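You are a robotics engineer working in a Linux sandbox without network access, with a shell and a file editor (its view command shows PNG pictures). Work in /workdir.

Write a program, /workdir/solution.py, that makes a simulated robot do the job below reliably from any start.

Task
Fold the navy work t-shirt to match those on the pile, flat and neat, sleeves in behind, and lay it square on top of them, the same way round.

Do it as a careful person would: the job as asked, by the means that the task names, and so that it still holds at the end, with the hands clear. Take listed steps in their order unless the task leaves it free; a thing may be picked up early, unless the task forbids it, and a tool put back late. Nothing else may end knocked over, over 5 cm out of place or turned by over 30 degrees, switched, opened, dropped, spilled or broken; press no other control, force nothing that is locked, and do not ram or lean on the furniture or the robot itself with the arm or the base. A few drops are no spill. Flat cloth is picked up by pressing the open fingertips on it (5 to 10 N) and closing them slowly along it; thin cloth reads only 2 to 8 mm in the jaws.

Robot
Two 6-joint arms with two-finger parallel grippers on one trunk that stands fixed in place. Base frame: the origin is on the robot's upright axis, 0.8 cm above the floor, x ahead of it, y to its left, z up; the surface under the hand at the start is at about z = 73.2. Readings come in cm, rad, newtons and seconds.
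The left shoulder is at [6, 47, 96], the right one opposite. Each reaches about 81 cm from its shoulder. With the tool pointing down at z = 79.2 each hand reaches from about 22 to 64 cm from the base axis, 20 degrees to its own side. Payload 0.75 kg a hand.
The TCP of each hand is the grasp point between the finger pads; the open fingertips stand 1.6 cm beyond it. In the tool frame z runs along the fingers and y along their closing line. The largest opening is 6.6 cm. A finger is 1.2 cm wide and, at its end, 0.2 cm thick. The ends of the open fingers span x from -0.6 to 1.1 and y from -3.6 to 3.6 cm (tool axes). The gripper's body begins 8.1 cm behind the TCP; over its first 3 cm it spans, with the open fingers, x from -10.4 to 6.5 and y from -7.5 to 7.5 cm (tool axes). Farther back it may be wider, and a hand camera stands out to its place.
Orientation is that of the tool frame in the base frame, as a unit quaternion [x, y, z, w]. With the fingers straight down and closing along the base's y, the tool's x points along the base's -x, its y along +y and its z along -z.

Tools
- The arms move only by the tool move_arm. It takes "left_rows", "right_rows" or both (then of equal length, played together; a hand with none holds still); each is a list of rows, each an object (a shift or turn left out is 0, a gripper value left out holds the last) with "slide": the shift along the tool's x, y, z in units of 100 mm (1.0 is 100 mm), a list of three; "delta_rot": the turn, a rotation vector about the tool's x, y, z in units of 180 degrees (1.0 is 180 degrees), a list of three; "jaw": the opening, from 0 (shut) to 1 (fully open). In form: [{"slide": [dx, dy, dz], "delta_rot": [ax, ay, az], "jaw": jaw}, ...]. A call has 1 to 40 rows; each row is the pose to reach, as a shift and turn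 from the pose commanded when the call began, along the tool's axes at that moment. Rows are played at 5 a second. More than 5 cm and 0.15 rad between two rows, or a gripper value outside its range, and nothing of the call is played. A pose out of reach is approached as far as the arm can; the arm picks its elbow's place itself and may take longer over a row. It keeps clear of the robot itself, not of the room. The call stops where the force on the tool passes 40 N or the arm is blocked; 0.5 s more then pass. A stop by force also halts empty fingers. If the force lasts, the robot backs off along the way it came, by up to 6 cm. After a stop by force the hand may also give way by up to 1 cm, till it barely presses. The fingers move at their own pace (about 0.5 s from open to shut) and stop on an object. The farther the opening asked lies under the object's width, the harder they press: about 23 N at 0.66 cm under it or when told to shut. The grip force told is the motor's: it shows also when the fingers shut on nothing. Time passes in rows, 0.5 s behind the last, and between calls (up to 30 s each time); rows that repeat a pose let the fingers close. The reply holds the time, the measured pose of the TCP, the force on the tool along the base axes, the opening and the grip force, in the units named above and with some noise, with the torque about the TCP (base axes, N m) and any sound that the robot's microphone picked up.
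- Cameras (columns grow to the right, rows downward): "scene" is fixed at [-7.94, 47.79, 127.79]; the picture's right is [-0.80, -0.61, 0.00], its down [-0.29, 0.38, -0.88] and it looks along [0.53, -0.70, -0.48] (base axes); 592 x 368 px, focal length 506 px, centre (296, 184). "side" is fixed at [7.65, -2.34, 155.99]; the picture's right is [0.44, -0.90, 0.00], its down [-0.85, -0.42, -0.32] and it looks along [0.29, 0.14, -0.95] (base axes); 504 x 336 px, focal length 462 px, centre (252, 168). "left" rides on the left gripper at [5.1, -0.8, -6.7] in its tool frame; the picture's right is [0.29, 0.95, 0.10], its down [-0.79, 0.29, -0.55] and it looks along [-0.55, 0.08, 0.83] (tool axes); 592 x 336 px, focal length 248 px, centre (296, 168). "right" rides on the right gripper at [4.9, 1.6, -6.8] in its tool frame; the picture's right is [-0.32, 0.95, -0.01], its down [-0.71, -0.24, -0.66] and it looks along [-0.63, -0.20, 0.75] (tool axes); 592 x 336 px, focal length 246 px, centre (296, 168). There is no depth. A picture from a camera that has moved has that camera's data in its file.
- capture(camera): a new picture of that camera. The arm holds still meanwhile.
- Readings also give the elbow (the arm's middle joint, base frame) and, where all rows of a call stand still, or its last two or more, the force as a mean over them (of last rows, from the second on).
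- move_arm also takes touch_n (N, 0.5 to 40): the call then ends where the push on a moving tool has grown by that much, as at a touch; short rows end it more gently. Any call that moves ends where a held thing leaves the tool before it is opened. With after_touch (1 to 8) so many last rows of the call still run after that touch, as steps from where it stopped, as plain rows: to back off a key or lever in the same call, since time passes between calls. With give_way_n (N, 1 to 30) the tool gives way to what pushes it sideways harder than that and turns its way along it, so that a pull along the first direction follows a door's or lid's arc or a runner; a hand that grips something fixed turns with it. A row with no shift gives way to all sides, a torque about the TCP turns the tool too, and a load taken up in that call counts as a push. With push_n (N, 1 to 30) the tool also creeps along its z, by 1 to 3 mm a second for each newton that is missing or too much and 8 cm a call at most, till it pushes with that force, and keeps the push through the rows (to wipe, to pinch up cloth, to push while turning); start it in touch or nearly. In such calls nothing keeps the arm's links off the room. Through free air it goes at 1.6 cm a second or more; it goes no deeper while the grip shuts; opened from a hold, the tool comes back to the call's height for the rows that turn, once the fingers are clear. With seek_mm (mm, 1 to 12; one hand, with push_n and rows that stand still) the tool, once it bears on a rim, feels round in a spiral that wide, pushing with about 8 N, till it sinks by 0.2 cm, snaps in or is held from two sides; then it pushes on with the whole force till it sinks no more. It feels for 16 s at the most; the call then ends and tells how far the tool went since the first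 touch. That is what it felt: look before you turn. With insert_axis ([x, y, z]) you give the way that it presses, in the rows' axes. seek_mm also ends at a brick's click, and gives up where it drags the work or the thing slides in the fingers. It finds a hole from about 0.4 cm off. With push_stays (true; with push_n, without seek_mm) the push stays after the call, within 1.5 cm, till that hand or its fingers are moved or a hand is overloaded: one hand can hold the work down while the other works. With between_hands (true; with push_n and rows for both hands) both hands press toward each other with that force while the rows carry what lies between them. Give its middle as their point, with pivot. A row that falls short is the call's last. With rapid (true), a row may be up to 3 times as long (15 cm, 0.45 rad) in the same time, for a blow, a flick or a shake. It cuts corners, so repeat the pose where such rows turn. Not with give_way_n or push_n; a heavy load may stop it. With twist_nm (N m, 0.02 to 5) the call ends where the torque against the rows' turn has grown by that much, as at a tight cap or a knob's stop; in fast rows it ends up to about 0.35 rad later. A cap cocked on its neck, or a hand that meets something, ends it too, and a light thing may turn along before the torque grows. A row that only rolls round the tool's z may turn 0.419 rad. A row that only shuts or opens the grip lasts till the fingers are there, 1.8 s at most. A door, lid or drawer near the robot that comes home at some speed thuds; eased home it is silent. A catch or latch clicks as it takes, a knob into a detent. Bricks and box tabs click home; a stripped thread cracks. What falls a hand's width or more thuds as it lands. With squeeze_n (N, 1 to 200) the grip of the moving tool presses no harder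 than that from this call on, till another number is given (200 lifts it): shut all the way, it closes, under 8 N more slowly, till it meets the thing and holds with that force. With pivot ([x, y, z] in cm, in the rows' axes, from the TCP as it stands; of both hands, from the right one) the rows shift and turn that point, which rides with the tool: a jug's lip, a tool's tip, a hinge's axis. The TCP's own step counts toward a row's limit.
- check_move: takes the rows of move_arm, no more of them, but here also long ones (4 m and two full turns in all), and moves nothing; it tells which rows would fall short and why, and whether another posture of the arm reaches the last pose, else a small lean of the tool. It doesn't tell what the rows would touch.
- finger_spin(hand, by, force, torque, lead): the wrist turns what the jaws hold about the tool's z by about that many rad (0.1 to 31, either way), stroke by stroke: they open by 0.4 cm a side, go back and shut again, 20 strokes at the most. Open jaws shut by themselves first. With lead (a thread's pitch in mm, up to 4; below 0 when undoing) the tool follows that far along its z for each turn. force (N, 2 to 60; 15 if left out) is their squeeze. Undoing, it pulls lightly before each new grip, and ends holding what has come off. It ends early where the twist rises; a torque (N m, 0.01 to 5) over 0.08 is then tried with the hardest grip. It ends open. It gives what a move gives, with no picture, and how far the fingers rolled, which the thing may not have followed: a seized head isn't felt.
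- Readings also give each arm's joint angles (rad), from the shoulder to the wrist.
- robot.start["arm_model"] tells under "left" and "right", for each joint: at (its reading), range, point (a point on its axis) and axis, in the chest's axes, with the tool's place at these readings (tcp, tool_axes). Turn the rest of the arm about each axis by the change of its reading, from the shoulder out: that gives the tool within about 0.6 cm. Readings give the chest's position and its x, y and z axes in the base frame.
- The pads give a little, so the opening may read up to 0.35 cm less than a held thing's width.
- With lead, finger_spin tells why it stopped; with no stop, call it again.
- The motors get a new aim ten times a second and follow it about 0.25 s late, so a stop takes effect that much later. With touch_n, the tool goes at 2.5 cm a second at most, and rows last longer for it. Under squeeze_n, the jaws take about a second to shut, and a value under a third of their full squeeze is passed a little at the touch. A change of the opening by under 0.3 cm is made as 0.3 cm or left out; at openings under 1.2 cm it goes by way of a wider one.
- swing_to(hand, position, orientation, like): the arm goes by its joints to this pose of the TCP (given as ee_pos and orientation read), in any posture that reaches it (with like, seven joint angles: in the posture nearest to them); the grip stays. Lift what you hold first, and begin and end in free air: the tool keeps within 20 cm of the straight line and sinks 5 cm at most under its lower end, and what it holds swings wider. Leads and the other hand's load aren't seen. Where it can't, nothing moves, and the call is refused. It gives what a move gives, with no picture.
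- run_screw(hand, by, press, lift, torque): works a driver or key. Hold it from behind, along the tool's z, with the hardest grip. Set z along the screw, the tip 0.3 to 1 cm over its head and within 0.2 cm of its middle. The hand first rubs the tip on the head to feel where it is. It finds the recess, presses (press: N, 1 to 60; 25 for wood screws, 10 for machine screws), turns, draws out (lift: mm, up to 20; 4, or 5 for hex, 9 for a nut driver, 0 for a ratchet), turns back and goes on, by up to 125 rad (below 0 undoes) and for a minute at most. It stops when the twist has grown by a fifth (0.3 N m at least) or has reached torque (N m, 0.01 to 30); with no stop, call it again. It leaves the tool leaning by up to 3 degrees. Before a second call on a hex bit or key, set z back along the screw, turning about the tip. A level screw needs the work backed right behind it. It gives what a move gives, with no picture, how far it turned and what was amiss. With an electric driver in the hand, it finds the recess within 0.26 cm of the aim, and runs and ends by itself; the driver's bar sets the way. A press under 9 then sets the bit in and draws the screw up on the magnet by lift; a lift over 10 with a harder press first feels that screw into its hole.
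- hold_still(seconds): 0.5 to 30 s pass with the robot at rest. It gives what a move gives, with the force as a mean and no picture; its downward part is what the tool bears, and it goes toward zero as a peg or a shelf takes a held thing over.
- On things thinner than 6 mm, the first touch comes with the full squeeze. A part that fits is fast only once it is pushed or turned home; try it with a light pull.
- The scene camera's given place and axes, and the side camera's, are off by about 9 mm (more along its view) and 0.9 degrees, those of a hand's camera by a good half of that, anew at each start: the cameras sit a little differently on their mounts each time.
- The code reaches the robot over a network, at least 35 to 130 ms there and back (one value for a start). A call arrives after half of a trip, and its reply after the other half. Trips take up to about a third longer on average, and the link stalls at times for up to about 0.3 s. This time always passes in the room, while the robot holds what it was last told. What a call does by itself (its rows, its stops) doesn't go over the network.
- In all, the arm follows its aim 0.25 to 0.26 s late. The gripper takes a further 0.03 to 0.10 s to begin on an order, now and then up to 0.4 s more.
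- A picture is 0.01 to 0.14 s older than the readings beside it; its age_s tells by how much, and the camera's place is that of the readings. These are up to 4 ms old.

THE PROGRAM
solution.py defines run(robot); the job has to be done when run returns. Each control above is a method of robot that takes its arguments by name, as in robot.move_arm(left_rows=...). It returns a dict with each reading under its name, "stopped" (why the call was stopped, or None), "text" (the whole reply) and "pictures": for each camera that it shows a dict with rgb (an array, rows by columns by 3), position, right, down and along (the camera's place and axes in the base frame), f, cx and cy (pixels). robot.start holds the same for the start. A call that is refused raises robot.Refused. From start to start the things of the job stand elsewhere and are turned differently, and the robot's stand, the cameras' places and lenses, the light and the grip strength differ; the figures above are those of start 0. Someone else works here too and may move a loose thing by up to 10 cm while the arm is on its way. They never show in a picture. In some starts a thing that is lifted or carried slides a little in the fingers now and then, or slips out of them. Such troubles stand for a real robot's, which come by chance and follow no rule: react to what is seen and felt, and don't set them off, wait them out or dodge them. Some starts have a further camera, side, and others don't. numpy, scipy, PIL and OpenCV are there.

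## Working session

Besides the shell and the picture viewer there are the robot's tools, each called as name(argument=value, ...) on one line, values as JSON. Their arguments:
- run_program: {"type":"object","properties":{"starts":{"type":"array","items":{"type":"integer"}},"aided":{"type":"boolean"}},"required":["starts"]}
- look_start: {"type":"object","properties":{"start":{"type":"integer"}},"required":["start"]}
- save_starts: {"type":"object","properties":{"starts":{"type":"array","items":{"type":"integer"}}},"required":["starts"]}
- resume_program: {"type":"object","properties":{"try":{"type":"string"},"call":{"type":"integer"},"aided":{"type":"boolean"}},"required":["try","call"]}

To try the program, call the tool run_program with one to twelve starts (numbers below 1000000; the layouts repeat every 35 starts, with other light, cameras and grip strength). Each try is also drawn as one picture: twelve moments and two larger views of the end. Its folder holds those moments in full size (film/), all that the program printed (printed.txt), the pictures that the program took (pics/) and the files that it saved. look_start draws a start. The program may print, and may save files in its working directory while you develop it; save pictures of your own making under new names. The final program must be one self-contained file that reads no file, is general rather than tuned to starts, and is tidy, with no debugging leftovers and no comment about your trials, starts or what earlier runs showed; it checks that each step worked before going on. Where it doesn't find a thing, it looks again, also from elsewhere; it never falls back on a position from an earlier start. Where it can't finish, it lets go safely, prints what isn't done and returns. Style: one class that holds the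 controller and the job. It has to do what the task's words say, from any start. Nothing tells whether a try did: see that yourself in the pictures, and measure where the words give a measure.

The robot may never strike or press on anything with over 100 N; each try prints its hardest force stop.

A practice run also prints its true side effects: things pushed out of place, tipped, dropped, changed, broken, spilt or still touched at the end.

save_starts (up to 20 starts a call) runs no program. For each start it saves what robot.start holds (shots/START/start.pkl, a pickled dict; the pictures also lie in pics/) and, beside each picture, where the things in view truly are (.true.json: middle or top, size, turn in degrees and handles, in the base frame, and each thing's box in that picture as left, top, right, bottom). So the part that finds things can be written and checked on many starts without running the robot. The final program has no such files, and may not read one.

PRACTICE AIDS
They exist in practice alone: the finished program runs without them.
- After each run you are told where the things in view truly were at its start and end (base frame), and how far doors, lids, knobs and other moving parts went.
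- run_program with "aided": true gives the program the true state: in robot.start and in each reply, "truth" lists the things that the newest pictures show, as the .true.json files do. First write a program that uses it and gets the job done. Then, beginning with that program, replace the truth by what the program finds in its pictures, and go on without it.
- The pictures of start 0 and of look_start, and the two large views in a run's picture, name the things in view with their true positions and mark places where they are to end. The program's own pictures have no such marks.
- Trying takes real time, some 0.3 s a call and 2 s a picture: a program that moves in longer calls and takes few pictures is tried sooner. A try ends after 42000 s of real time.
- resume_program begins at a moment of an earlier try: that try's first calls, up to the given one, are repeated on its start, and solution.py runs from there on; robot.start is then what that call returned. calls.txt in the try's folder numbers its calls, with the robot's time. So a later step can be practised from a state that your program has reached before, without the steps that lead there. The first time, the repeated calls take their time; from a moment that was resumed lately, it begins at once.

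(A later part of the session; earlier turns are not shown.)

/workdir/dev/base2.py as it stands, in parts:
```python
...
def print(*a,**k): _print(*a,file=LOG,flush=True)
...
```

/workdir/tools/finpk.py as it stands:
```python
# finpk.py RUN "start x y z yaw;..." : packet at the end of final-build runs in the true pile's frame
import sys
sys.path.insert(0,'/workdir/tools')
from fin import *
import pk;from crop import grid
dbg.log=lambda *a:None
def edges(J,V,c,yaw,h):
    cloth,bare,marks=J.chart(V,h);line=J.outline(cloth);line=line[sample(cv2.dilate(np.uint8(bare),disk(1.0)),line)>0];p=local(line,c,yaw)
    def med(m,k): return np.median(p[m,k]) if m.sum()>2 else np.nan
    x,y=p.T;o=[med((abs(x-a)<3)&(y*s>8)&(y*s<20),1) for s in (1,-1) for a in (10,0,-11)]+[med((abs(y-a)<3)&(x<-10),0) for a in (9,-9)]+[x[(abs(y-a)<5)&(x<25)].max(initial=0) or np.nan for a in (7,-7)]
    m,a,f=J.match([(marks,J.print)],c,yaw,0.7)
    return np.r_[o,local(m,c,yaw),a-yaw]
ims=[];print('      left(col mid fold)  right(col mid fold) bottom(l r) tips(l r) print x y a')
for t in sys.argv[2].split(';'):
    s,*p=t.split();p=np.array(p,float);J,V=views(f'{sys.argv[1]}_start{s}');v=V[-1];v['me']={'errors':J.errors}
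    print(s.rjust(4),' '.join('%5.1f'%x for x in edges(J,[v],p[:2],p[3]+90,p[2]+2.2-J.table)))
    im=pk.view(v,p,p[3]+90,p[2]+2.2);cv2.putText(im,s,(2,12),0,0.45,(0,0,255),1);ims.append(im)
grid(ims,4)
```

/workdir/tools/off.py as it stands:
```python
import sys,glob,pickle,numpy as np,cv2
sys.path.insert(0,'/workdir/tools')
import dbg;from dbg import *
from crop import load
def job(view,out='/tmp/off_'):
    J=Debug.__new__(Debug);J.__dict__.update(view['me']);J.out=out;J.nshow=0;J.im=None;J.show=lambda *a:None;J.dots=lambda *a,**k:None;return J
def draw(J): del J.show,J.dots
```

run_program(starts=[496,497,498,499,500,501,502,503,504,505,506,507])

```text
start 496: the program ran to its end; ended at 248 s after 145 calls; force stops 0; side effects: none; picture: runs/082_start496/film.png
truly, at the start (base frame, cm): navy work t-shirt middle [44.9, 1.3, 75.4], its own corners (two of the hem, then the upper outer ends) [[29.5, -11.0, 73.8], [32.6, 18.5, 74.1], [55.7, 23.0, 74.1], [44.0, -17.8, 76.1]], the middle of its top edge [58.5, 2.6, 74.5], 32% lying open; folded work t-shirt middle [49.2, -40.7, 76.6], turned -77.0 degrees; folded work t-shirt middle [49.7, -41.0, 74.6], turned -80.0 degrees
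truly, at the end (base frame, cm): navy work t-shirt middle [48.3, -42.9, 78.7], its own corners (two of the hem, then the upper outer ends) [[58.9, -36.3, 78.2], [60.5, -42.2, 77.7], [56.1, -38.1, 79.0], [55.5, -47.7, 77.7]], the middle of its top edge [66.1, -37.4, 77.7], 30% lying open; folded work t-shirt middle [49.3, -42.4, 76.6], turned -78.0 degrees; folded work t-shirt middle [49.5, -43.2, 74.6], turned -78.0 degrees; punch comb middle [56.9, 67.3, 77.2], turned -92.0 degrees

start 497: the program ran to its end; ended at 274 s after 150 calls; force stops 0; side effects: none; picture: runs/082_start497/film.png
truly, at the start (base frame, cm): navy work t-shirt middle [35.0, -2.2, 75.0], its own corners (two of the hem, then the upper outer ends) [[19.8, -14.7, 73.5], [22.4, 14.9, 73.7], [45.5, 19.7, 73.7], [34.4, -21.2, 75.7]], the middle of its top edge [48.6, -0.6, 74.1], 32% lying open; folded work t-shirt middle [44.0, -50.1, 76.2], turned -86.0 degrees; folded work t-shirt middle [44.5, -50.1, 74.2], turned -89.0 degrees
truly, at the end (base frame, cm): navy work t-shirt middle [41.2, -48.8, 78.4], its own corners (two of the hem, then the upper outer ends) [[48.3, -47.5, 77.7], [52.8, -51.7, 78.9], [52.5, -46.2, 78.5], [47.5, -55.2, 77.3]], the middle of its top edge [60.2, -47.6, 77.4], 29% lying open; folded work t-shirt middle [42.8, -48.5, 76.2], turned -87.0 degrees; folded work t-shirt middle [43.9, -48.4, 74.2], turned -89.0 degrees; punch comb middle [57.1, 57.8, 76.8], turned -97.0 degrees; punch comb middle [57.7, 62.6, 76.9], turned -97.0 degrees

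start 498: the program ran to its end; ended at 230 s after 147 calls; force stops 0; side effects: none; picture: runs/082_start498/film.png
truly, at the start (base frame, cm): navy work t-shirt middle [42.5, -7.3, 76.5], its own corners (two of the hem, then the upper outer ends) [[26.3, -18.4, 74.9], [31.5, 10.8, 75.2], [54.9, 13.5, 75.2], [40.2, -26.3, 77.2]], the middle of its top edge [56.2, -7.0, 75.6], 32% lying open; folded work t-shirt middle [51.4, -47.4, 77.7], turned -81.0 degrees; folded work t-shirt middle [51.7, -47.9, 75.7], turned -84.0 degrees
truly, at the end (base frame, cm): navy work t-shirt middle [49.8, -49.1, 79.9], its own corners (two of the hem, then the upper outer ends) [[60.6, -45.4, 79.5], [63.4, -51.7, 78.9], [57.2, -46.2, 79.7], [55.4, -52.7, 79.3]], the middle of its top edge [68.4, -46.4, 78.9], 29% lying open; folded work t-shirt middle [50.5, -48.7, 77.7], turned -81.0 degrees; folded work t-shirt middle [51.5, -49.5, 75.7], turned -82.0 degrees; punch comb middle [57.7, 58.0, 78.3], turned -96.0 degrees; punch comb middle [58.2, 62.7, 78.4], turned -96.0 degrees

start 499: the program ran to its end; ended at 241 s after 150 calls; force stops 0; side effects: none; picture: runs/082_start499/film.png
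truly, at the start (base frame, cm): navy work t-shirt middle [41.7, 12.8, 76.4], its own corners (two of the hem, then the upper outer ends) [[34.5, -5.5, 74.8], [22.4, 21.6, 75.1], [40.2, 37.0, 75.1], [50.4, -4.1, 77.1]], the middle of its top edge [52.8, 20.8, 75.5], 32% lying open
truly, at the end (base frame, cm): navy work t-shirt middle [49.0, -31.2, 79.8], its own corners (two of the hem, then the upper outer ends) [[58.5, -30.1, 79.1], [61.1, -33.2, 79.7], [57.6, -27.0, 79.7], [57.1, -36.9, 78.7]], the middle of its top edge [67.5, -28.6, 78.8], 29% lying open; folded work t-shirt middle [51.0, -31.4, 77.6], turned -82.0 degrees; folded work t-shirt middle [51.4, -31.7, 75.6], turned -83.0 degrees

start 500: the program ran to its end; ended at 240 s after 141 calls; force stops 0; side effects: none; picture: runs/082_start500/film.png
truly, at the start (base frame, cm): navy work t-shirt middle [38.0, 1.0, 75.9], its own corners (two of the hem, then the upper outer ends) [[20.6, -8.1, 74.3], [29.1, 20.3, 74.6], [52.7, 20.4, 74.6], [33.6, -17.5, 76.6]], the middle of its top edge [51.6, -0.2, 75.0], 31% lying open; folded work t-shirt middle [43.2, -44.3, 77.1], turned -94.0 degrees; folded work t-shirt middle [43.7, -45.5, 75.1], turned -96.0 degrees
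truly, at the end (base frame, cm): navy work t-shirt middle [40.6, -45.5, 79.4], its own corners (two of the hem, then the upper outer ends) [[45.5, -48.5, 78.6], [51.8, -50.3, 78.6], [50.0, -45.3, 79.2], [48.6, -53.8, 78.2]], the middle of its top edge [60.1, -48.0, 78.2], 29% lying open; folded work t-shirt middle [42.7, -46.2, 77.1], turned -97.0 degrees; folded work t-shirt middle [43.1, -47.8, 75.1], turned -98.0 degrees; punch comb middle [47.7, 62.3, 77.7], turned -91.0 degrees; punch comb middle [47.8, 67.1, 77.8], turned -91.0 degrees

start 501: the program ran to its end; ended at 235 s after 139 calls; force stops 0; side effects: none; picture: runs/082_start501/film.png
truly, at the start (base frame, cm): navy work t-shirt middle [36.9, 3.6, 75.3], its own corners (two of the hem, then the upper outer ends) [[24.8, -11.9, 73.8], [20.9, 17.5, 74.0], [42.3, 27.3, 74.0], [40.5, -15.1, 76.0]], the middle of its top edge [49.8, 8.1, 74.4], 32% lying open
truly, at the end (base frame, cm): navy work t-shirt middle [44.2, -44.3, 78.7], its own corners (two of the hem, then the upper outer ends) [[54.4, -46.2, 78.6], [57.9, -52.3, 77.7], [52.8, -42.4, 79.3], [52.2, -50.7, 77.7]], the middle of its top edge [62.7, -44.9, 77.7], 28% lying open; folded work t-shirt middle [45.9, -44.3, 76.5], turned -94.0 degrees; folded work t-shirt middle [47.1, -45.2, 74.5], turned -96.0 degrees

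start 502: the program ran to its end; ended at 270 s after 156 calls; force stops 0; side effects: none; picture: runs/082_start502/film.png
truly, at the start (base frame, cm): navy work t-shirt middle [46.3, 5.7, 75.7], its own corners (two of the hem, then the upper outer ends) [[37.0, -11.6, 74.1], [28.3, 16.7, 74.4], [47.8, 29.9, 74.4], [53.0, -12.2, 76.4]], the middle of its top edge [58.4, 12.3, 74.8], 32% lying open; folded work t-shirt middle [51.3, -41.2, 76.9], turned -65.0 degrees
truly, at the end (base frame, cm): navy work t-shirt middle [50.6, -40.5, 79.2], its own corners (two of the hem, then the upper outer ends) [[57.8, -36.9, 79.4], [64.1, -39.2, 79.4], [58.8, -32.9, 79.4], [60.0, -41.3, 78.0]], the middle of its top edge [67.4, -32.1, 78.1], 28% lying open; folded work t-shirt middle [50.9, -40.1, 76.9], turned -63.0 degrees; folded work t-shirt middle [51.3, -41.5, 74.9], turned -65.0 degrees; punch comb middle [49.7, 69.0, 77.5], turned -86.0 degrees

start 503: the program ran to its end; ended at 237 s after 150 calls; force stops 0; side effects: none; picture: runs/082_start503/film.png
truly, at the start (base frame, cm): navy work t-shirt middle [49.2, 9.0, 76.3], its own corners (two of the hem, then the upper outer ends) [[35.7, -5.3, 74.7], [34.6, 24.4, 75.0], [56.9, 32.0, 75.0], [51.0, -10.0, 77.0]], the middle of its top edge [62.5, 12.3, 75.4], 32% lying open
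truly, at the end (base frame, cm): navy work t-shirt middle [57.6, -33.0, 79.5], its own corners (two of the hem, then the upper outer ends) [[68.3, -34.7, 78.7], [70.6, -40.1, 78.6], [64.7, -30.9, 79.9], [63.8, -38.6, 78.6]], the middle of its top edge [75.9, -35.4, 78.6], 29% lying open; folded work t-shirt middle [59.1, -33.6, 77.5], turned -99.0 degrees; folded work t-shirt middle [59.8, -34.5, 75.5], turned -101.0 degrees

start 504: the program ran to its end; ended at 258 s after 154 calls; force stops 0; side effects: none; picture: runs/082_start504/film.png
truly, at the start (base frame, cm): navy work t-shirt middle [43.5, 10.1, 75.3], its own corners (two of the hem, then the upper outer ends) [[25.8, 1.6, 73.8], [35.4, 29.7, 74.1], [58.9, 28.9, 74.1], [38.5, -8.3, 76.0]], the middle of its top edge [57.1, 8.4, 74.5], 32% lying open
truly, at the end (base frame, cm): navy work t-shirt middle [46.3, -33.2, 78.8], its own corners (two of the hem, then the upper outer ends) [[56.7, -33.7, 78.1], [58.4, -36.0, 78.0], [52.7, -30.8, 79.1], [56.1, -39.0, 77.9]], the middle of its top edge [65.0, -31.9, 77.7], 28% lying open; folded work t-shirt middle [49.5, -33.1, 76.6], turned -86.0 degrees; folded work t-shirt middle [49.6, -33.6, 74.5], turned -86.0 degrees

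start 505: the program ran to its end; ended at 246 s after 152 calls; force stops 0; side effects: none; picture: runs/082_start505/film.png
truly, at the start (base frame, cm): navy work t-shirt middle [44.0, 1.8, 76.1], its own corners (two of the hem, then the upper outer ends) [[30.9, -12.8, 74.5], [29.1, 16.8, 74.8], [51.2, 25.0, 74.8], [46.3, -17.2, 76.8]], the middle of its top edge [57.3, 5.3, 75.2], 32% lying open; folded work t-shirt middle [52.2, -41.1, 77.3], turned -93.0 degrees
truly, at the end (base frame, cm): navy work t-shirt middle [50.4, -42.7, 79.5], its own corners (two of the hem, then the upper outer ends) [[60.1, -41.4, 79.8], [60.7, -45.9, 79.2], [58.8, -41.5, 80.3], [60.6, -47.2, 78.7]], the middle of its top edge [69.4, -44.6, 78.5], 29% lying open; folded work t-shirt middle [51.5, -43.0, 77.3], turned -92.0 degrees; folded work t-shirt middle [52.9, -44.4, 75.3], turned -92.0 degrees; punch comb middle [49.0, 69.9, 77.9], turned -86.0 degrees

start 506: the program ran to its end; ended at 265 s after 156 calls; force stops 0; side effects: none; picture: runs/082_start506/film.png
truly, at the start (base frame, cm): navy work t-shirt middle [41.8, 6.7, 76.1], its own corners (two of the hem, then the upper outer ends) [[31.0, -9.8, 74.5], [24.8, 19.3, 74.8], [45.4, 30.7, 74.8], [46.9, -11.7, 76.8]], the middle of its top edge [54.3, 12.2, 75.2], 32% lying open; folded work t-shirt middle [40.6, -34.7, 77.3], turned -85.0 degrees; folded work t-shirt middle [41.1, -34.8, 75.3], turned -87.0 degrees
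truly, at the end (base frame, cm): navy work t-shirt middle [38.9, -34.4, 79.4], its own corners (two of the hem, then the upper outer ends) [[49.7, -32.5, 78.5], [51.5, -41.6, 78.8], [47.1, -31.1, 80.1], [44.6, -40.3, 78.4]], the middle of its top edge [57.0, -31.7, 78.5], 28% lying open; folded work t-shirt middle [39.4, -33.6, 77.3], turned -84.0 degrees; folded work t-shirt middle [39.8, -33.8, 75.3], turned -86.0 degrees; punch comb middle [47.3, 72.1, 77.9], turned -91.0 degrees

start 507: the program ran to its end; ended at 224 s after 140 calls; force stops 0; side effects: none; picture: runs/082_start507/film.png
truly, at the start (base frame, cm): navy work t-shirt middle [47.4, 21.2, 75.3], its own corners (two of the hem, then the upper outer ends) [[34.6, 6.3, 73.7], [32.1, 35.9, 74.0], [54.0, 44.6, 74.0], [50.1, 2.3, 76.0]], the middle of its top edge [60.5, 25.1, 74.4], 32% lying open; folded work t-shirt middle [53.8, -30.8, 76.5], turned -87.0 degrees; folded work t-shirt middle [54.5, -32.0, 74.5], turned -90.0 degrees
truly, at the end (base frame, cm): navy work t-shirt middle [52.6, -29.6, 78.6], its own corners (two of the hem, then the upper outer ends) [[64.2, -25.1, 77.6], [65.1, -32.9, 77.8], [61.4, -27.2, 78.5], [58.5, -33.9, 77.6]], the middle of its top edge [71.3, -29.6, 77.7], 30% lying open; folded work t-shirt middle [54.2, -29.3, 76.5], turned -91.0 degrees; folded work t-shirt middle [55.0, -30.9, 74.5], turned -93.0 degrees
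```

save_starts(starts=[496,497,498,499,500,501,502,503,504,505,506,507])

```text
shots/496: start.pkl, pics/000_scene.true.json, pics/000_right.true.json, pics/000_left.true.json, pics/000_side.true.json
shots/497: start.pkl, pics/000_scene.true.json, pics/000_right.true.json, pics/000_left.true.json, pics/000_side.true.json
shots/498: start.pkl, pics/000_scene.true.json, pics/000_right.true.json, pics/000_left.true.json, pics/000_side.true.json
shots/499: start.pkl, pics/000_scene.true.json, pics/000_right.true.json, pics/000_left.true.json, pics/000_side.true.json
shots/500: start.pkl, pics/000_scene.true.json, pics/000_right.true.json, pics/000_left.true.json, pics/000_side.true.json
shots/501: start.pkl, pics/000_scene.true.json, pics/000_right.true.json, pics/000_left.true.json, pics/000_side.true.json
shots/502: start.pkl, pics/000_scene.true.json, pics/000_right.true.json, pics/000_left.true.json, pics/000_side.true.json
shots/503: start.pkl, pics/000_scene.true.json, pics/000_right.true.json, pics/000_left.true.json, pics/000_side.true.json
shots/504: start.pkl, pics/000_scene.true.json, pics/000_right.true.json, pics/000_left.true.json, pics/000_side.true.json
shots/505: start.pkl, pics/000_scene.true.json, pics/000_right.true.json, pics/000_left.true.json, pics/000_side.true.json
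shots/506: start.pkl, pics/000_scene.true.json, pics/000_right.true.json, pics/000_left.true.json, pics/000_side.true.json
shots/507: start.pkl, pics/000_scene.true.json, pics/000_right.true.json, pics/000_left.true.json, pics/000_side.true.json
```

```bash
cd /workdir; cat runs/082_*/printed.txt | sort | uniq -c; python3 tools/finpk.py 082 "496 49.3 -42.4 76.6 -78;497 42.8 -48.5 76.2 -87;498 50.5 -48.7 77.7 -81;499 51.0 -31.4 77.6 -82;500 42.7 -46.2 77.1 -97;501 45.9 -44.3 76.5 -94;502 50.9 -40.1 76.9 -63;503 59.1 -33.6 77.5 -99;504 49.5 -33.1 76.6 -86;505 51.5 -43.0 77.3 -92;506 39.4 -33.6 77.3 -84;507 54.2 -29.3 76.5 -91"
```

```text
      left(col mid fold)  right(col mid fold) bottom(l r) tips(l r) print x y a
 496  13.9  13.5  12.9 -13.8 -13.9 -14.2 -19.2 -18.8  16.6  17.4   1.0   0.3   3.8
 497   nan  13.4  13.2 -13.9 -13.5 -13.6 -19.4 -17.6  17.8  18.7   2.8   0.5   3.7
 498   nan  13.8  13.7 -13.8 -13.2 -14.4 -17.3 -17.1  17.5  18.1   2.4  -0.1  -2.8
 499  14.4  14.4  14.2 -13.8 -13.5 -13.2 -18.6 -18.3  18.5  18.3   2.0   1.6  -3.4
 500  14.1   nan  13.6 -14.2 -13.3 -12.9 -19.0 -18.2  18.1  18.0   2.6   2.7   3.0
 501  13.7   nan  13.4 -13.8 -13.4 -13.3 -19.3 -17.8  17.7  16.8   0.6   1.3   0.1
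 502  12.4  12.4  12.2 -14.4 -13.6 -13.8   nan -18.1  14.3  17.7   2.9  -0.6  -2.5
 503  14.3  14.1  13.3 -14.4 -14.3 -14.2 -18.3 -17.9  17.1  16.9   1.2   0.7   0.3
 504  14.0  14.3   nan -13.2 -13.0 -13.8 -19.9 -18.7  15.5  15.2  -0.2   1.6   0.3
 505  14.5  14.4  14.0 -13.9 -12.9 -12.9 -18.4 -18.5  18.3  17.6   1.9   1.0  -5.9
 506   nan   nan  12.5 -15.2 -14.9 -15.2 -18.3 -18.9  17.9  17.3   1.4  -0.4   4.8
 507  14.8  14.3  13.5 -13.5 -13.5 -14.5 -19.4 -18.6  16.4  16.7   0.5   0.0   0.0
```

View /workdir/view/a.png

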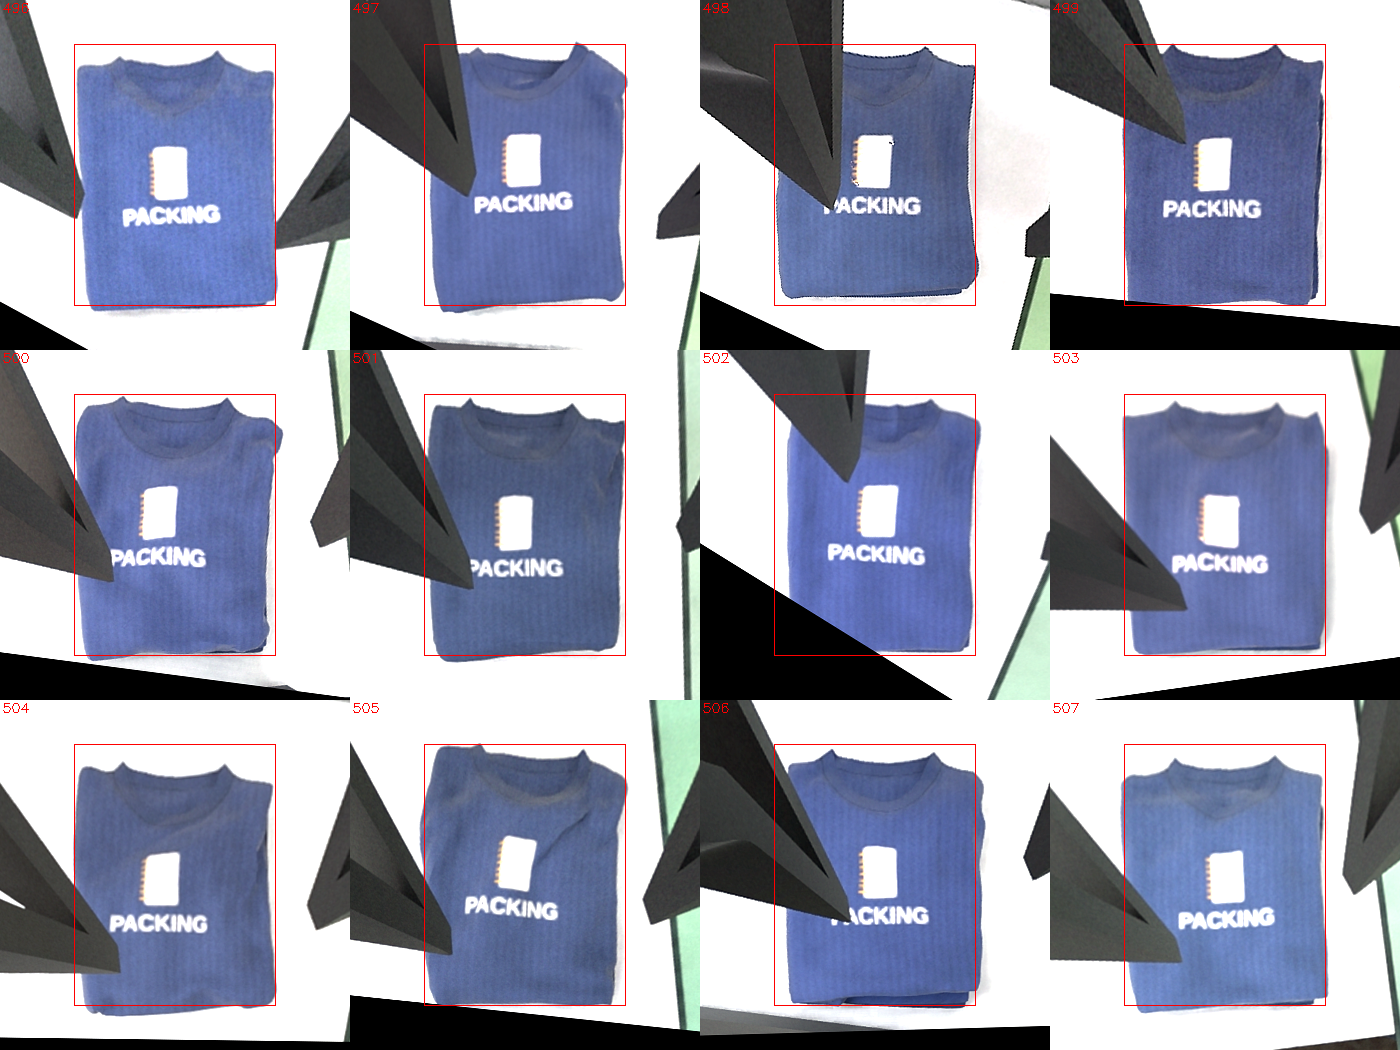

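View /workdir/runs/082_start504/film.png

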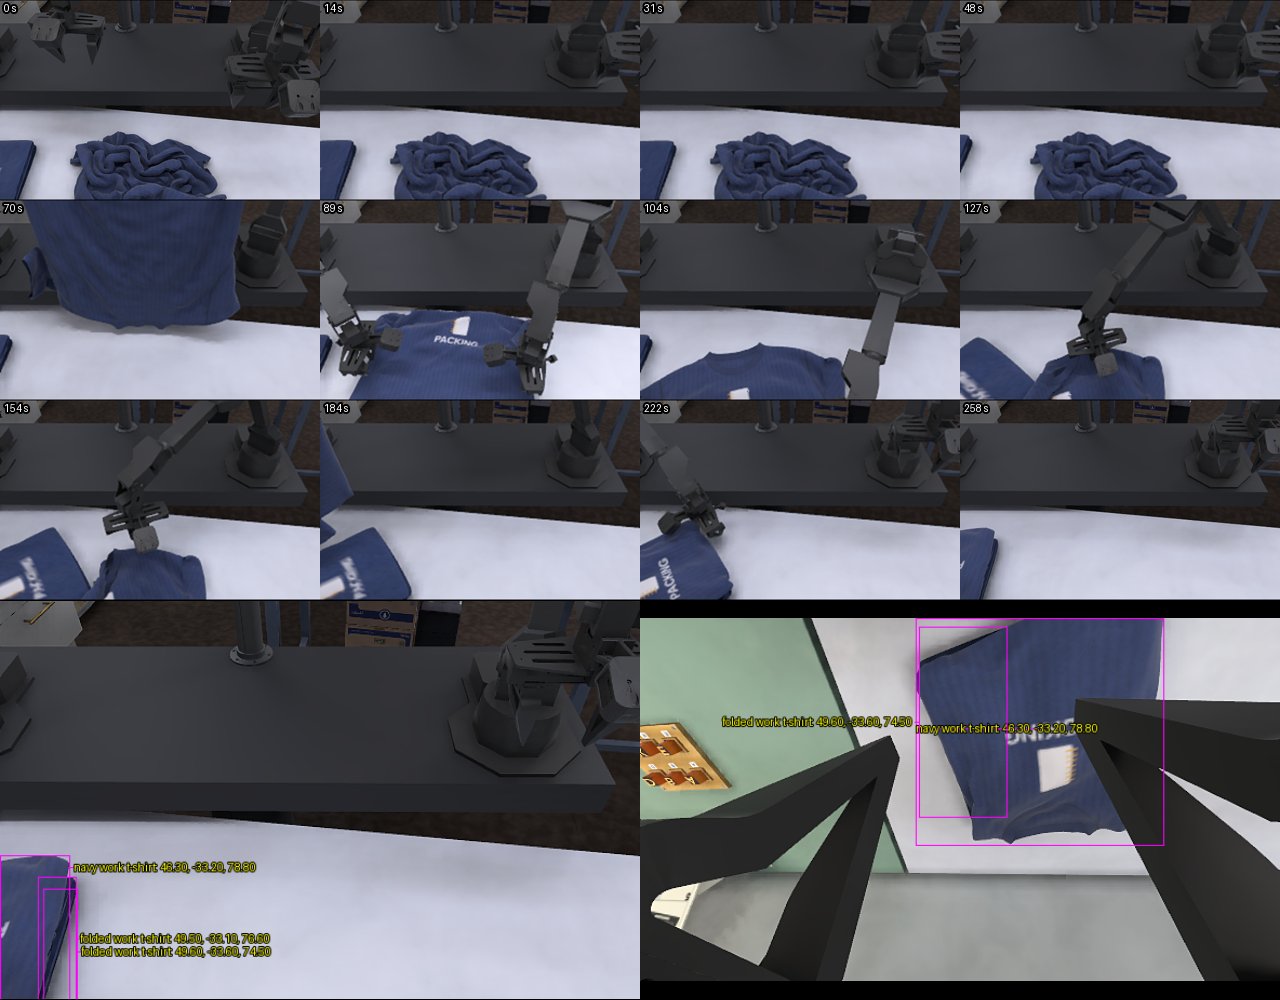

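View /workdir/runs/082_start505/film.png

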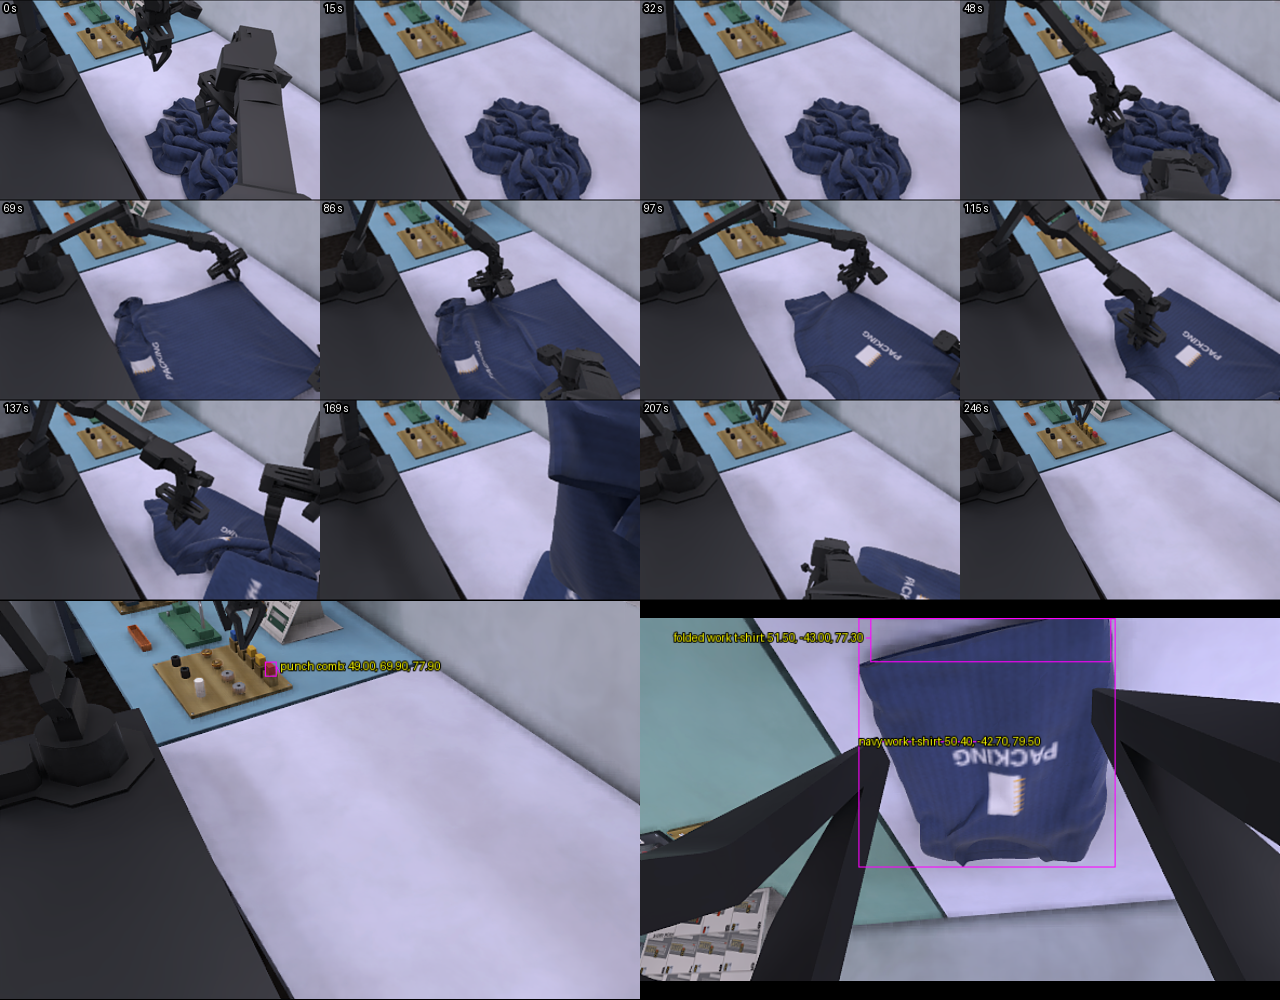

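```bash
cd /workdir && python3 - <<'E'
import numpy as np
D={496:((48.3,-42.9,78.7),(66.1,-37.4),(49.3,-42.4,76.6,-78)),497:((41.2,-48.8,78.4),(60.2,-47.6),(42.8,-48.5,76.2,-87)),498:((49.8,-49.1,79.9),(68.4,-46.4),(50.5,-48.7,77.7,-81)),499:((49,-31.2,79.8),(67.5,-28.6),(51,-31.4,77.6,-82)),500:((40.6,-45.5,79.4),(60.1,-48),(42.7,-46.2,77.1,-97)),501:((44.2,-44.3,78.7),(62.7,-44.9),(45.9,-44.3,76.5,-94)),502:((50.6,-40.5,79.2),(67.4,-32.1),(50.9,-40.1,76.9,-63)),503:((57.6,-33,79.5),(75.9,-35.4),(59.1,-33.6,77.5,-99)),504:((46.3,-33.2,78.8),(65,-31.9),(49.5,-33.1,76.6,-86)),505:((50.4,-42.7,79.5),(69.4,-44.6),(51.5,-43,77.3,-92)),506:((38.9,-34.4,79.4),(57,-31.7),(39.4,-33.6,77.3,-84)),507:((52.6,-29.6,78.6),(71.3,-29.6),(54.2,-29.3,76.5,-91))}
for s,(m,n,p) in D.items():
    a=np.radians(p[3]+90);M=np.array([[np.cos(a),-np.sin(a)],[np.sin(a),np.cos(a)]])
    print(s,'mid',np.round((np.array(m[:2])-p[:2])@M,1),'dz %.1f'%(m[2]-p[2]),'neck',np.round((np.array(n)-p[:2])@M,1))
E
```

```text
496 mid [-1.1 -0.3] dz 2.1 neck [17.5  1.4]
497 mid [-1.6 -0.2] dz 2.2 neck [17.4 -0. ]
498 mid [-0.8 -0.3] dz 2.2 neck [18.  -0.5]
499 mid [-2.   0.5] dz 2.2 neck [16.7  0.5]
500 mid [-2.2  0.4] dz 2.3 neck [17.5  0.3]
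501 mid [-1.7 -0.1] dz 2.2 neck [16.8  0.6]
502 mid [-0.4 -0.2] dz 2.3 neck [18.3 -0.4]
503 mid [-1.6  0.4] dz 2.0 neck [16.9  0.9]
504 mid [-3.2  0.1] dz 2.2 neck [15.5  0.1]
505 mid [-1.1  0.3] dz 2.2 neck [17.9 -1. ]
506 mid [-0.6 -0.7] dz 2.1 neck [17.7  0. ]
507 mid [-1.6 -0.3] dz 2.1 neck [17.1 -0. ]
```

```bash
cd /workdir; cat tools/finchk.py tools/fin.py tools/seq.py; ls tools; ls runs/082_start504 runs/082_start504/pics | head -120
```

```text
# finchk.py RUN_START:dockpic:pic,pic,... : top views in the docked pile's frame
import sys
sys.path.insert(0,'/workdir/tools')
from fin import *
import pk;from crop import grid
dbg.log=lambda *a:None
ims=[]
for a in sys.argv[2:]:
    r,d,ps=a.split(':');J,V=views(r.replace('_','_start'));N={v['n']:v for v in V}
    m,an,f=J.match_pile([N[int(d)]],*DOCK);print(r,m,an,f,J.size)
    for p in ps.split(','):
        v=N[int(p)];v['me']={'errors':J.errors}
        im=pk.view(v,m,an,J.table+(3.7 if int(p)<=int(d)+9 else 5.2));cv2.putText(im,r+' '+p,(2,12),0,0.45,(0,0,255),1);ims.append(im)
grid(ims,int(sys.argv[1]))
# views of a final-build run, recalibrated offline (needs shots/START/start.pkl or any start for the mount)
import sys,glob,json,pickle,os
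sys.path.insert(0,'/workdir/tools')
from off import *
def views(run):
    s=run.split('start')[1];st=pickle.load(open(f'/workdir/shots/{s}/start.pkl','rb'))
    J=Debug.__new__(Debug);J.state=st;J.errors=np.zeros(44);J.table=74.;J.sent={h:J.reading(h) for h in HANDS}
    J.out='/tmp/off_';J.nshow=0;J.im=None;J.stage='x';J.show=lambda *a:None;J.dots=lambda *a,**k:None
    M={}
    for h in HANDS:
        p=st['pictures'][h];tip,A=J.reading(h);C=np.array([p['right'],p['down'],p['along']]).T;M[h]=C.T@A,C.T@(tip-np.array(p['position']))
    V=[]
    for f in sorted(glob.glob(f'/workdir/runs/{run}/pics/*.png')):
        n,cam=os.path.basename(f)[:-4].split('_')
        if n=='000':continue
        v=json.load(open(f[:-3]+'json'));v['rgb']=cv2.imread(f)[...,::-1].copy();v['position']=np.array(v['position']);v['n']=int(n);v['cam']=cam
        v['levers']=np.zeros((6,44))
        if cam in HANDS:
            C=np.array([v['right'],v['down'],v['along']]).T
            v['levers'][:,ERRORS[cam]]=levers(cam,v['position']+C@M[cam][1],C@M[cam][0],v['position'])
        else: v['levers'][:,ERRORS[cam]]=FIXED_DOUBT
        V.append(v)
    H=[v for v in V if v['cam'] in HANDS];F=[v for v in V if v['cam'] not in HANDS]
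    c=f'/workdir/runs/{run}/cal.pkl'
    if os.path.exists(c): J.errors,J.table=pickle.load(open(c,'rb'))
    else: assert J.calibrate(H[:14]+F[:2]);pickle.dump((J.errors,J.table),open(c,'wb'))
    J.edge=J.find_edge(H[:14]);J.measure_pile(H[1:2]+H[8:14]);J.home=J.pile;J.height=3.7;J.learn_print(H[1:2]+H[8:14],3.7)
    return J,H[14:]
# seq.py RUN_startN [first] : all hand-camera pictures after the survey, as a contact sheet
import sys,glob,os,cv2,numpy as np
sys.path.insert(0,'/workdir/tools')
from crop import grid
ims=[]
for a in sys.argv[2:]:
    r,lo,hi=a.split(':')
    for f in sorted(glob.glob(f'/workdir/runs/{r.replace("_","_start")}/pics/*.png')):
        n,c=os.path.basename(f)[:-4].split('_')
        if int(lo)<=int(n)<=int(hi) and c in('left','right'):
            im=cv2.imread(f);im=np.uint8(np.clip(im*(300/np.percentile(im.reshape(-1,3),90,axis=0)),0,255));im=cv2.resize(im,(460,261),interpolation=cv2.INTER_AREA)
            cv2.putText(im,f'{r} {n} {c}',(2,12),0,0.45,(0,0,255),1);ims.append(im)
grid(ims,int(sys.argv[1]))
ba.py
ba2.py
bl.py
build.sh
cm.py
crop.py
dbg.py
drag.py
dreg.py
dreg2.py
dreg3.py
dreg4.py
dreg5.py
dreg6.py
dreg7.py
ears.py
ed.py
edges.py
fin.py
finall.py
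finchk.py
finpk.py
finreg.py
finsh.py
fintab.py
geo.py
h.py
half.py
hemd.py
jaw.py
last.sh
len.py
lg.sh
mk.sh
mock.py
mock_extra.py
mont.py
more.py
near.py
off.py
pk.py
probe.py
raw.py
reg.py
rel.py
rep.sh
res.py
res_tail.py
ret.py
retd.py
seq.py
side.py
slips.py
st.py
sum.sh
tips.py
tru.py
tugs.py
tv.py
v.py
z.py
zoom.py
runs/082_start504:
cal.pkl
calls.txt
film
film.png
pics
printed.txt
solution.py

runs/082_start504/pics:
000_left.json
000_left.png
000_right.json
000_right.png
000_scene.json
000_scene.png
000_side.json
000_side.png
002_left.json
002_left.png
004_right.json
004_right.png
005_scene.json
005_scene.png
006_side.json
006_side.png
008_left.json
008_left.png
010_left.json
010_left.png
012_left.json
012_left.png
015_left.json
015_left.png
017_left.json
017_left.png
019_left.json
019_left.png
021_right.json
021_right.png
024_right.json
024_right.png
026_right.json
026_right.png
028_right.json
028_right.png
030_right.json
030_right.png
033_right.json
033_right.png
060_right.json
060_right.png
062_left.json
062_left.png
063_right.json
063_right.png
065_left.json
065_left.png
066_right.json
066_right.png
069_left.json
069_left.png
070_right.json
070_right.png
085_left.json
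085_left.png
086_right.json
086_right.png
088_left.json
088_left.png
089_right.json
089_right.png
091_left.json
091_left.png
092_right.json
092_right.png
104_left.json
104_left.png
105_right.json
105_right.png
108_right.json
108_right.png
118_right.json
118_right.png
124_right.json
124_right.png
130_right.json
130_right.png
134_left.json
134_left.png
135_right.json
135_right.png
138_right.json
138_right.png
162_right.json
162_right.png
164_right.json
164_right.png
171_right.json
171_right.png
177_right.json
177_right.png
183_right.json
183_right.png
```

```bash
cd /workdir && sed -i 's/J.learn_print(H\[1:2\]+H\[8:14\],3.7)$/J.learn_print(H[1:2]+H[8:14],3.7);J.centre_on_print()/' tools/fin.py && for s in 496 497 498 499 500 501 502 503 504 505 506 507; do echo $s $(ls runs/082_start$s/pics/*.png | xargs -n1 basename | tail -n +33 | sed 's/_left.png/L/;s/_right.png/R/' | tr '\n' ' '); done; cat tools/finall.py; python3 tools/finchk.py 4 082_504:130:130,162,164,183
```

```text
496 097L 098R 101R 111R 118R 124R 128L 129R 132R 158R 160R 167R 173R
497 094L 095R 097R 108R 114R 120R 124L 125R 128R 153R 155R 162R 168R 174R 180R
498 098L 099R 102R 104R 116R 123R 126L 127R 131R 160R 162R 169R 175R
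499 092R 104L 105R 108R 117R 123R 127L 128R 131R 155R 157R 164R 170R 176R 178R
500 095L 096R 099R 109R 116R 119L 120R 124R 148R 150R 158R 164R 170R
501 098L 099R 102R 112R 118R 122L 123R 126R 150R 152R 159R 165R
502 088R 100L 101R 104R 106R 116R 122R 126L 127R 130R 157R 159R 166R 172R 178R 184R 186R
503 090R 107L 108R 111R 121R 127R 131L 132R 135R 163R 165R 172R 178R
504 092R 104L 105R 108R 118R 124R 130R 134L 135R 138R 162R 164R 171R 177R 183R
505 103L 104R 107R 118R 124R 128L 129R 132R 160R 162R 169R 175R 181R
506 092R 105L 106R 108R 118R 124R 128L 129R 132R 158R 160R 167R 173R 179R 185R
507 088R 101L 102R 105R 115R 121R 125L 126R 129R 157R 159R 166R
# finall.py RUNS : per-try measures of final-build runs -> /tmp/finall.pkl
import sys
sys.path.insert(0,'/workdir/tools')
from finsh import *
from multiprocessing import Pool
H2F={'063':30.6,'067':30.6,'070':29.8}
def one(r):
  try:
    J,V=views(r)
    B,A,D,R=stages(V);o=dict(r=r,size=J.size,home=J.home)
    neck,axis=np.array([32.,-5.]),14.;corner=offset(neck,axis,35.5,HEM/2)
    J.pile=(np.array([45,-48.]),0.)
    o['sh'],o['w0'],o['w1']=J.shoulder(B,neck,axis),J.fold_end(B,corner),J.fold_end(A,corner)
    cloth,bare,marks=J.chart(B);o['print']=J.match([(marks&J.beside_pile(cloth,.5),J.print)],offset(neck,axis,18),axis+180,0.7)
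    k=[v['n'] for v in V].index(B[0]['n']);W=V[k-6:k-2];o['W']=[v['n'] for v in W]
    drop=np.array([max(25.,J.edge(8)+2),8.]);length=min(47,73.5-drop[0]);o['drop']=drop[0];o['edge']=J.edge(8)
    ends=J.waist(W,{h:offset(drop,-5,length,HEM/2*SIDE[h]) for h in HANDS})
    ends={h:offset(e,-5,HEM_TO_FOLD-H2F.get(r[:3],30.3)) for h,e in ends.items()};o['ends']=ends
    cloth,bare,marks=J.chart(W);mid=(ends['left']+ends['right'])/2;ax=bearing(ends['left']-ends['right'])-90
    light=np.any([J.colours(v,0.4)[1] for v in W],0)
    p=local(places(light),mid,ax);p=p[(abs(p[:,1])<8)&(p[:,0]<0)&(p[:,0]>-20)];o['text']=(np.percentile(p[:,0],97),len(p)) if len(p)>50 else (np.nan,0)
    J.pile=J.match_pile([D],*DOCK)[:2];o['dock']=J.pile
    I=[R[i:i+2] for i in range(1,len(R)-1) if R[i+1]['n']==R[i]['n']+2 and R[i]['n']-R[i-1]['n']>8];o['calls']=I[0][0]['n']-R[0]['n'];o['ins']=[];o['I']=[[v['n'] for v in i] for i in I];o['D']=D['n']
    for vs in I:
        cloth,bare,marks=J.chart(vs,J.height+1.5);line=J.free_rim(cloth,bare,J.pile);ahead,left=line.T
        e=ahead[(abs(left-8.5)<3)&(ahead<-8)],ahead[(abs(left-10)<1.5)&(ahead>8)]
        m,a,f=J.match([(marks,J.print)],*J.pile,0.7)
        o['ins'].append([*map(np.median,e),(abs(line)-J.size/2).max(),*local(m,*J.pile),a-J.pile[1]])
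    return o
  except Exception as e: print(r,repr(e));return None
if __name__=='__main__':
    rs=[os.path.basename(d) for a in sys.argv[1:] for d in sorted(glob.glob(f'/workdir/runs/{a}_start*'))]
    f='/workdir/view/finall.pkl';O=pickle.load(open(f,'rb')) if os.path.exists(f) else {}
    with Pool(4) as P:
        for o in P.imap(one,rs):
            if o: O[o['r']]=o
    pickle.dump(O,open(f,'wb'))
082_504 [ 46.85 -23.45] -52.47300862556973 1.1388903 [34.48 27.29]
```

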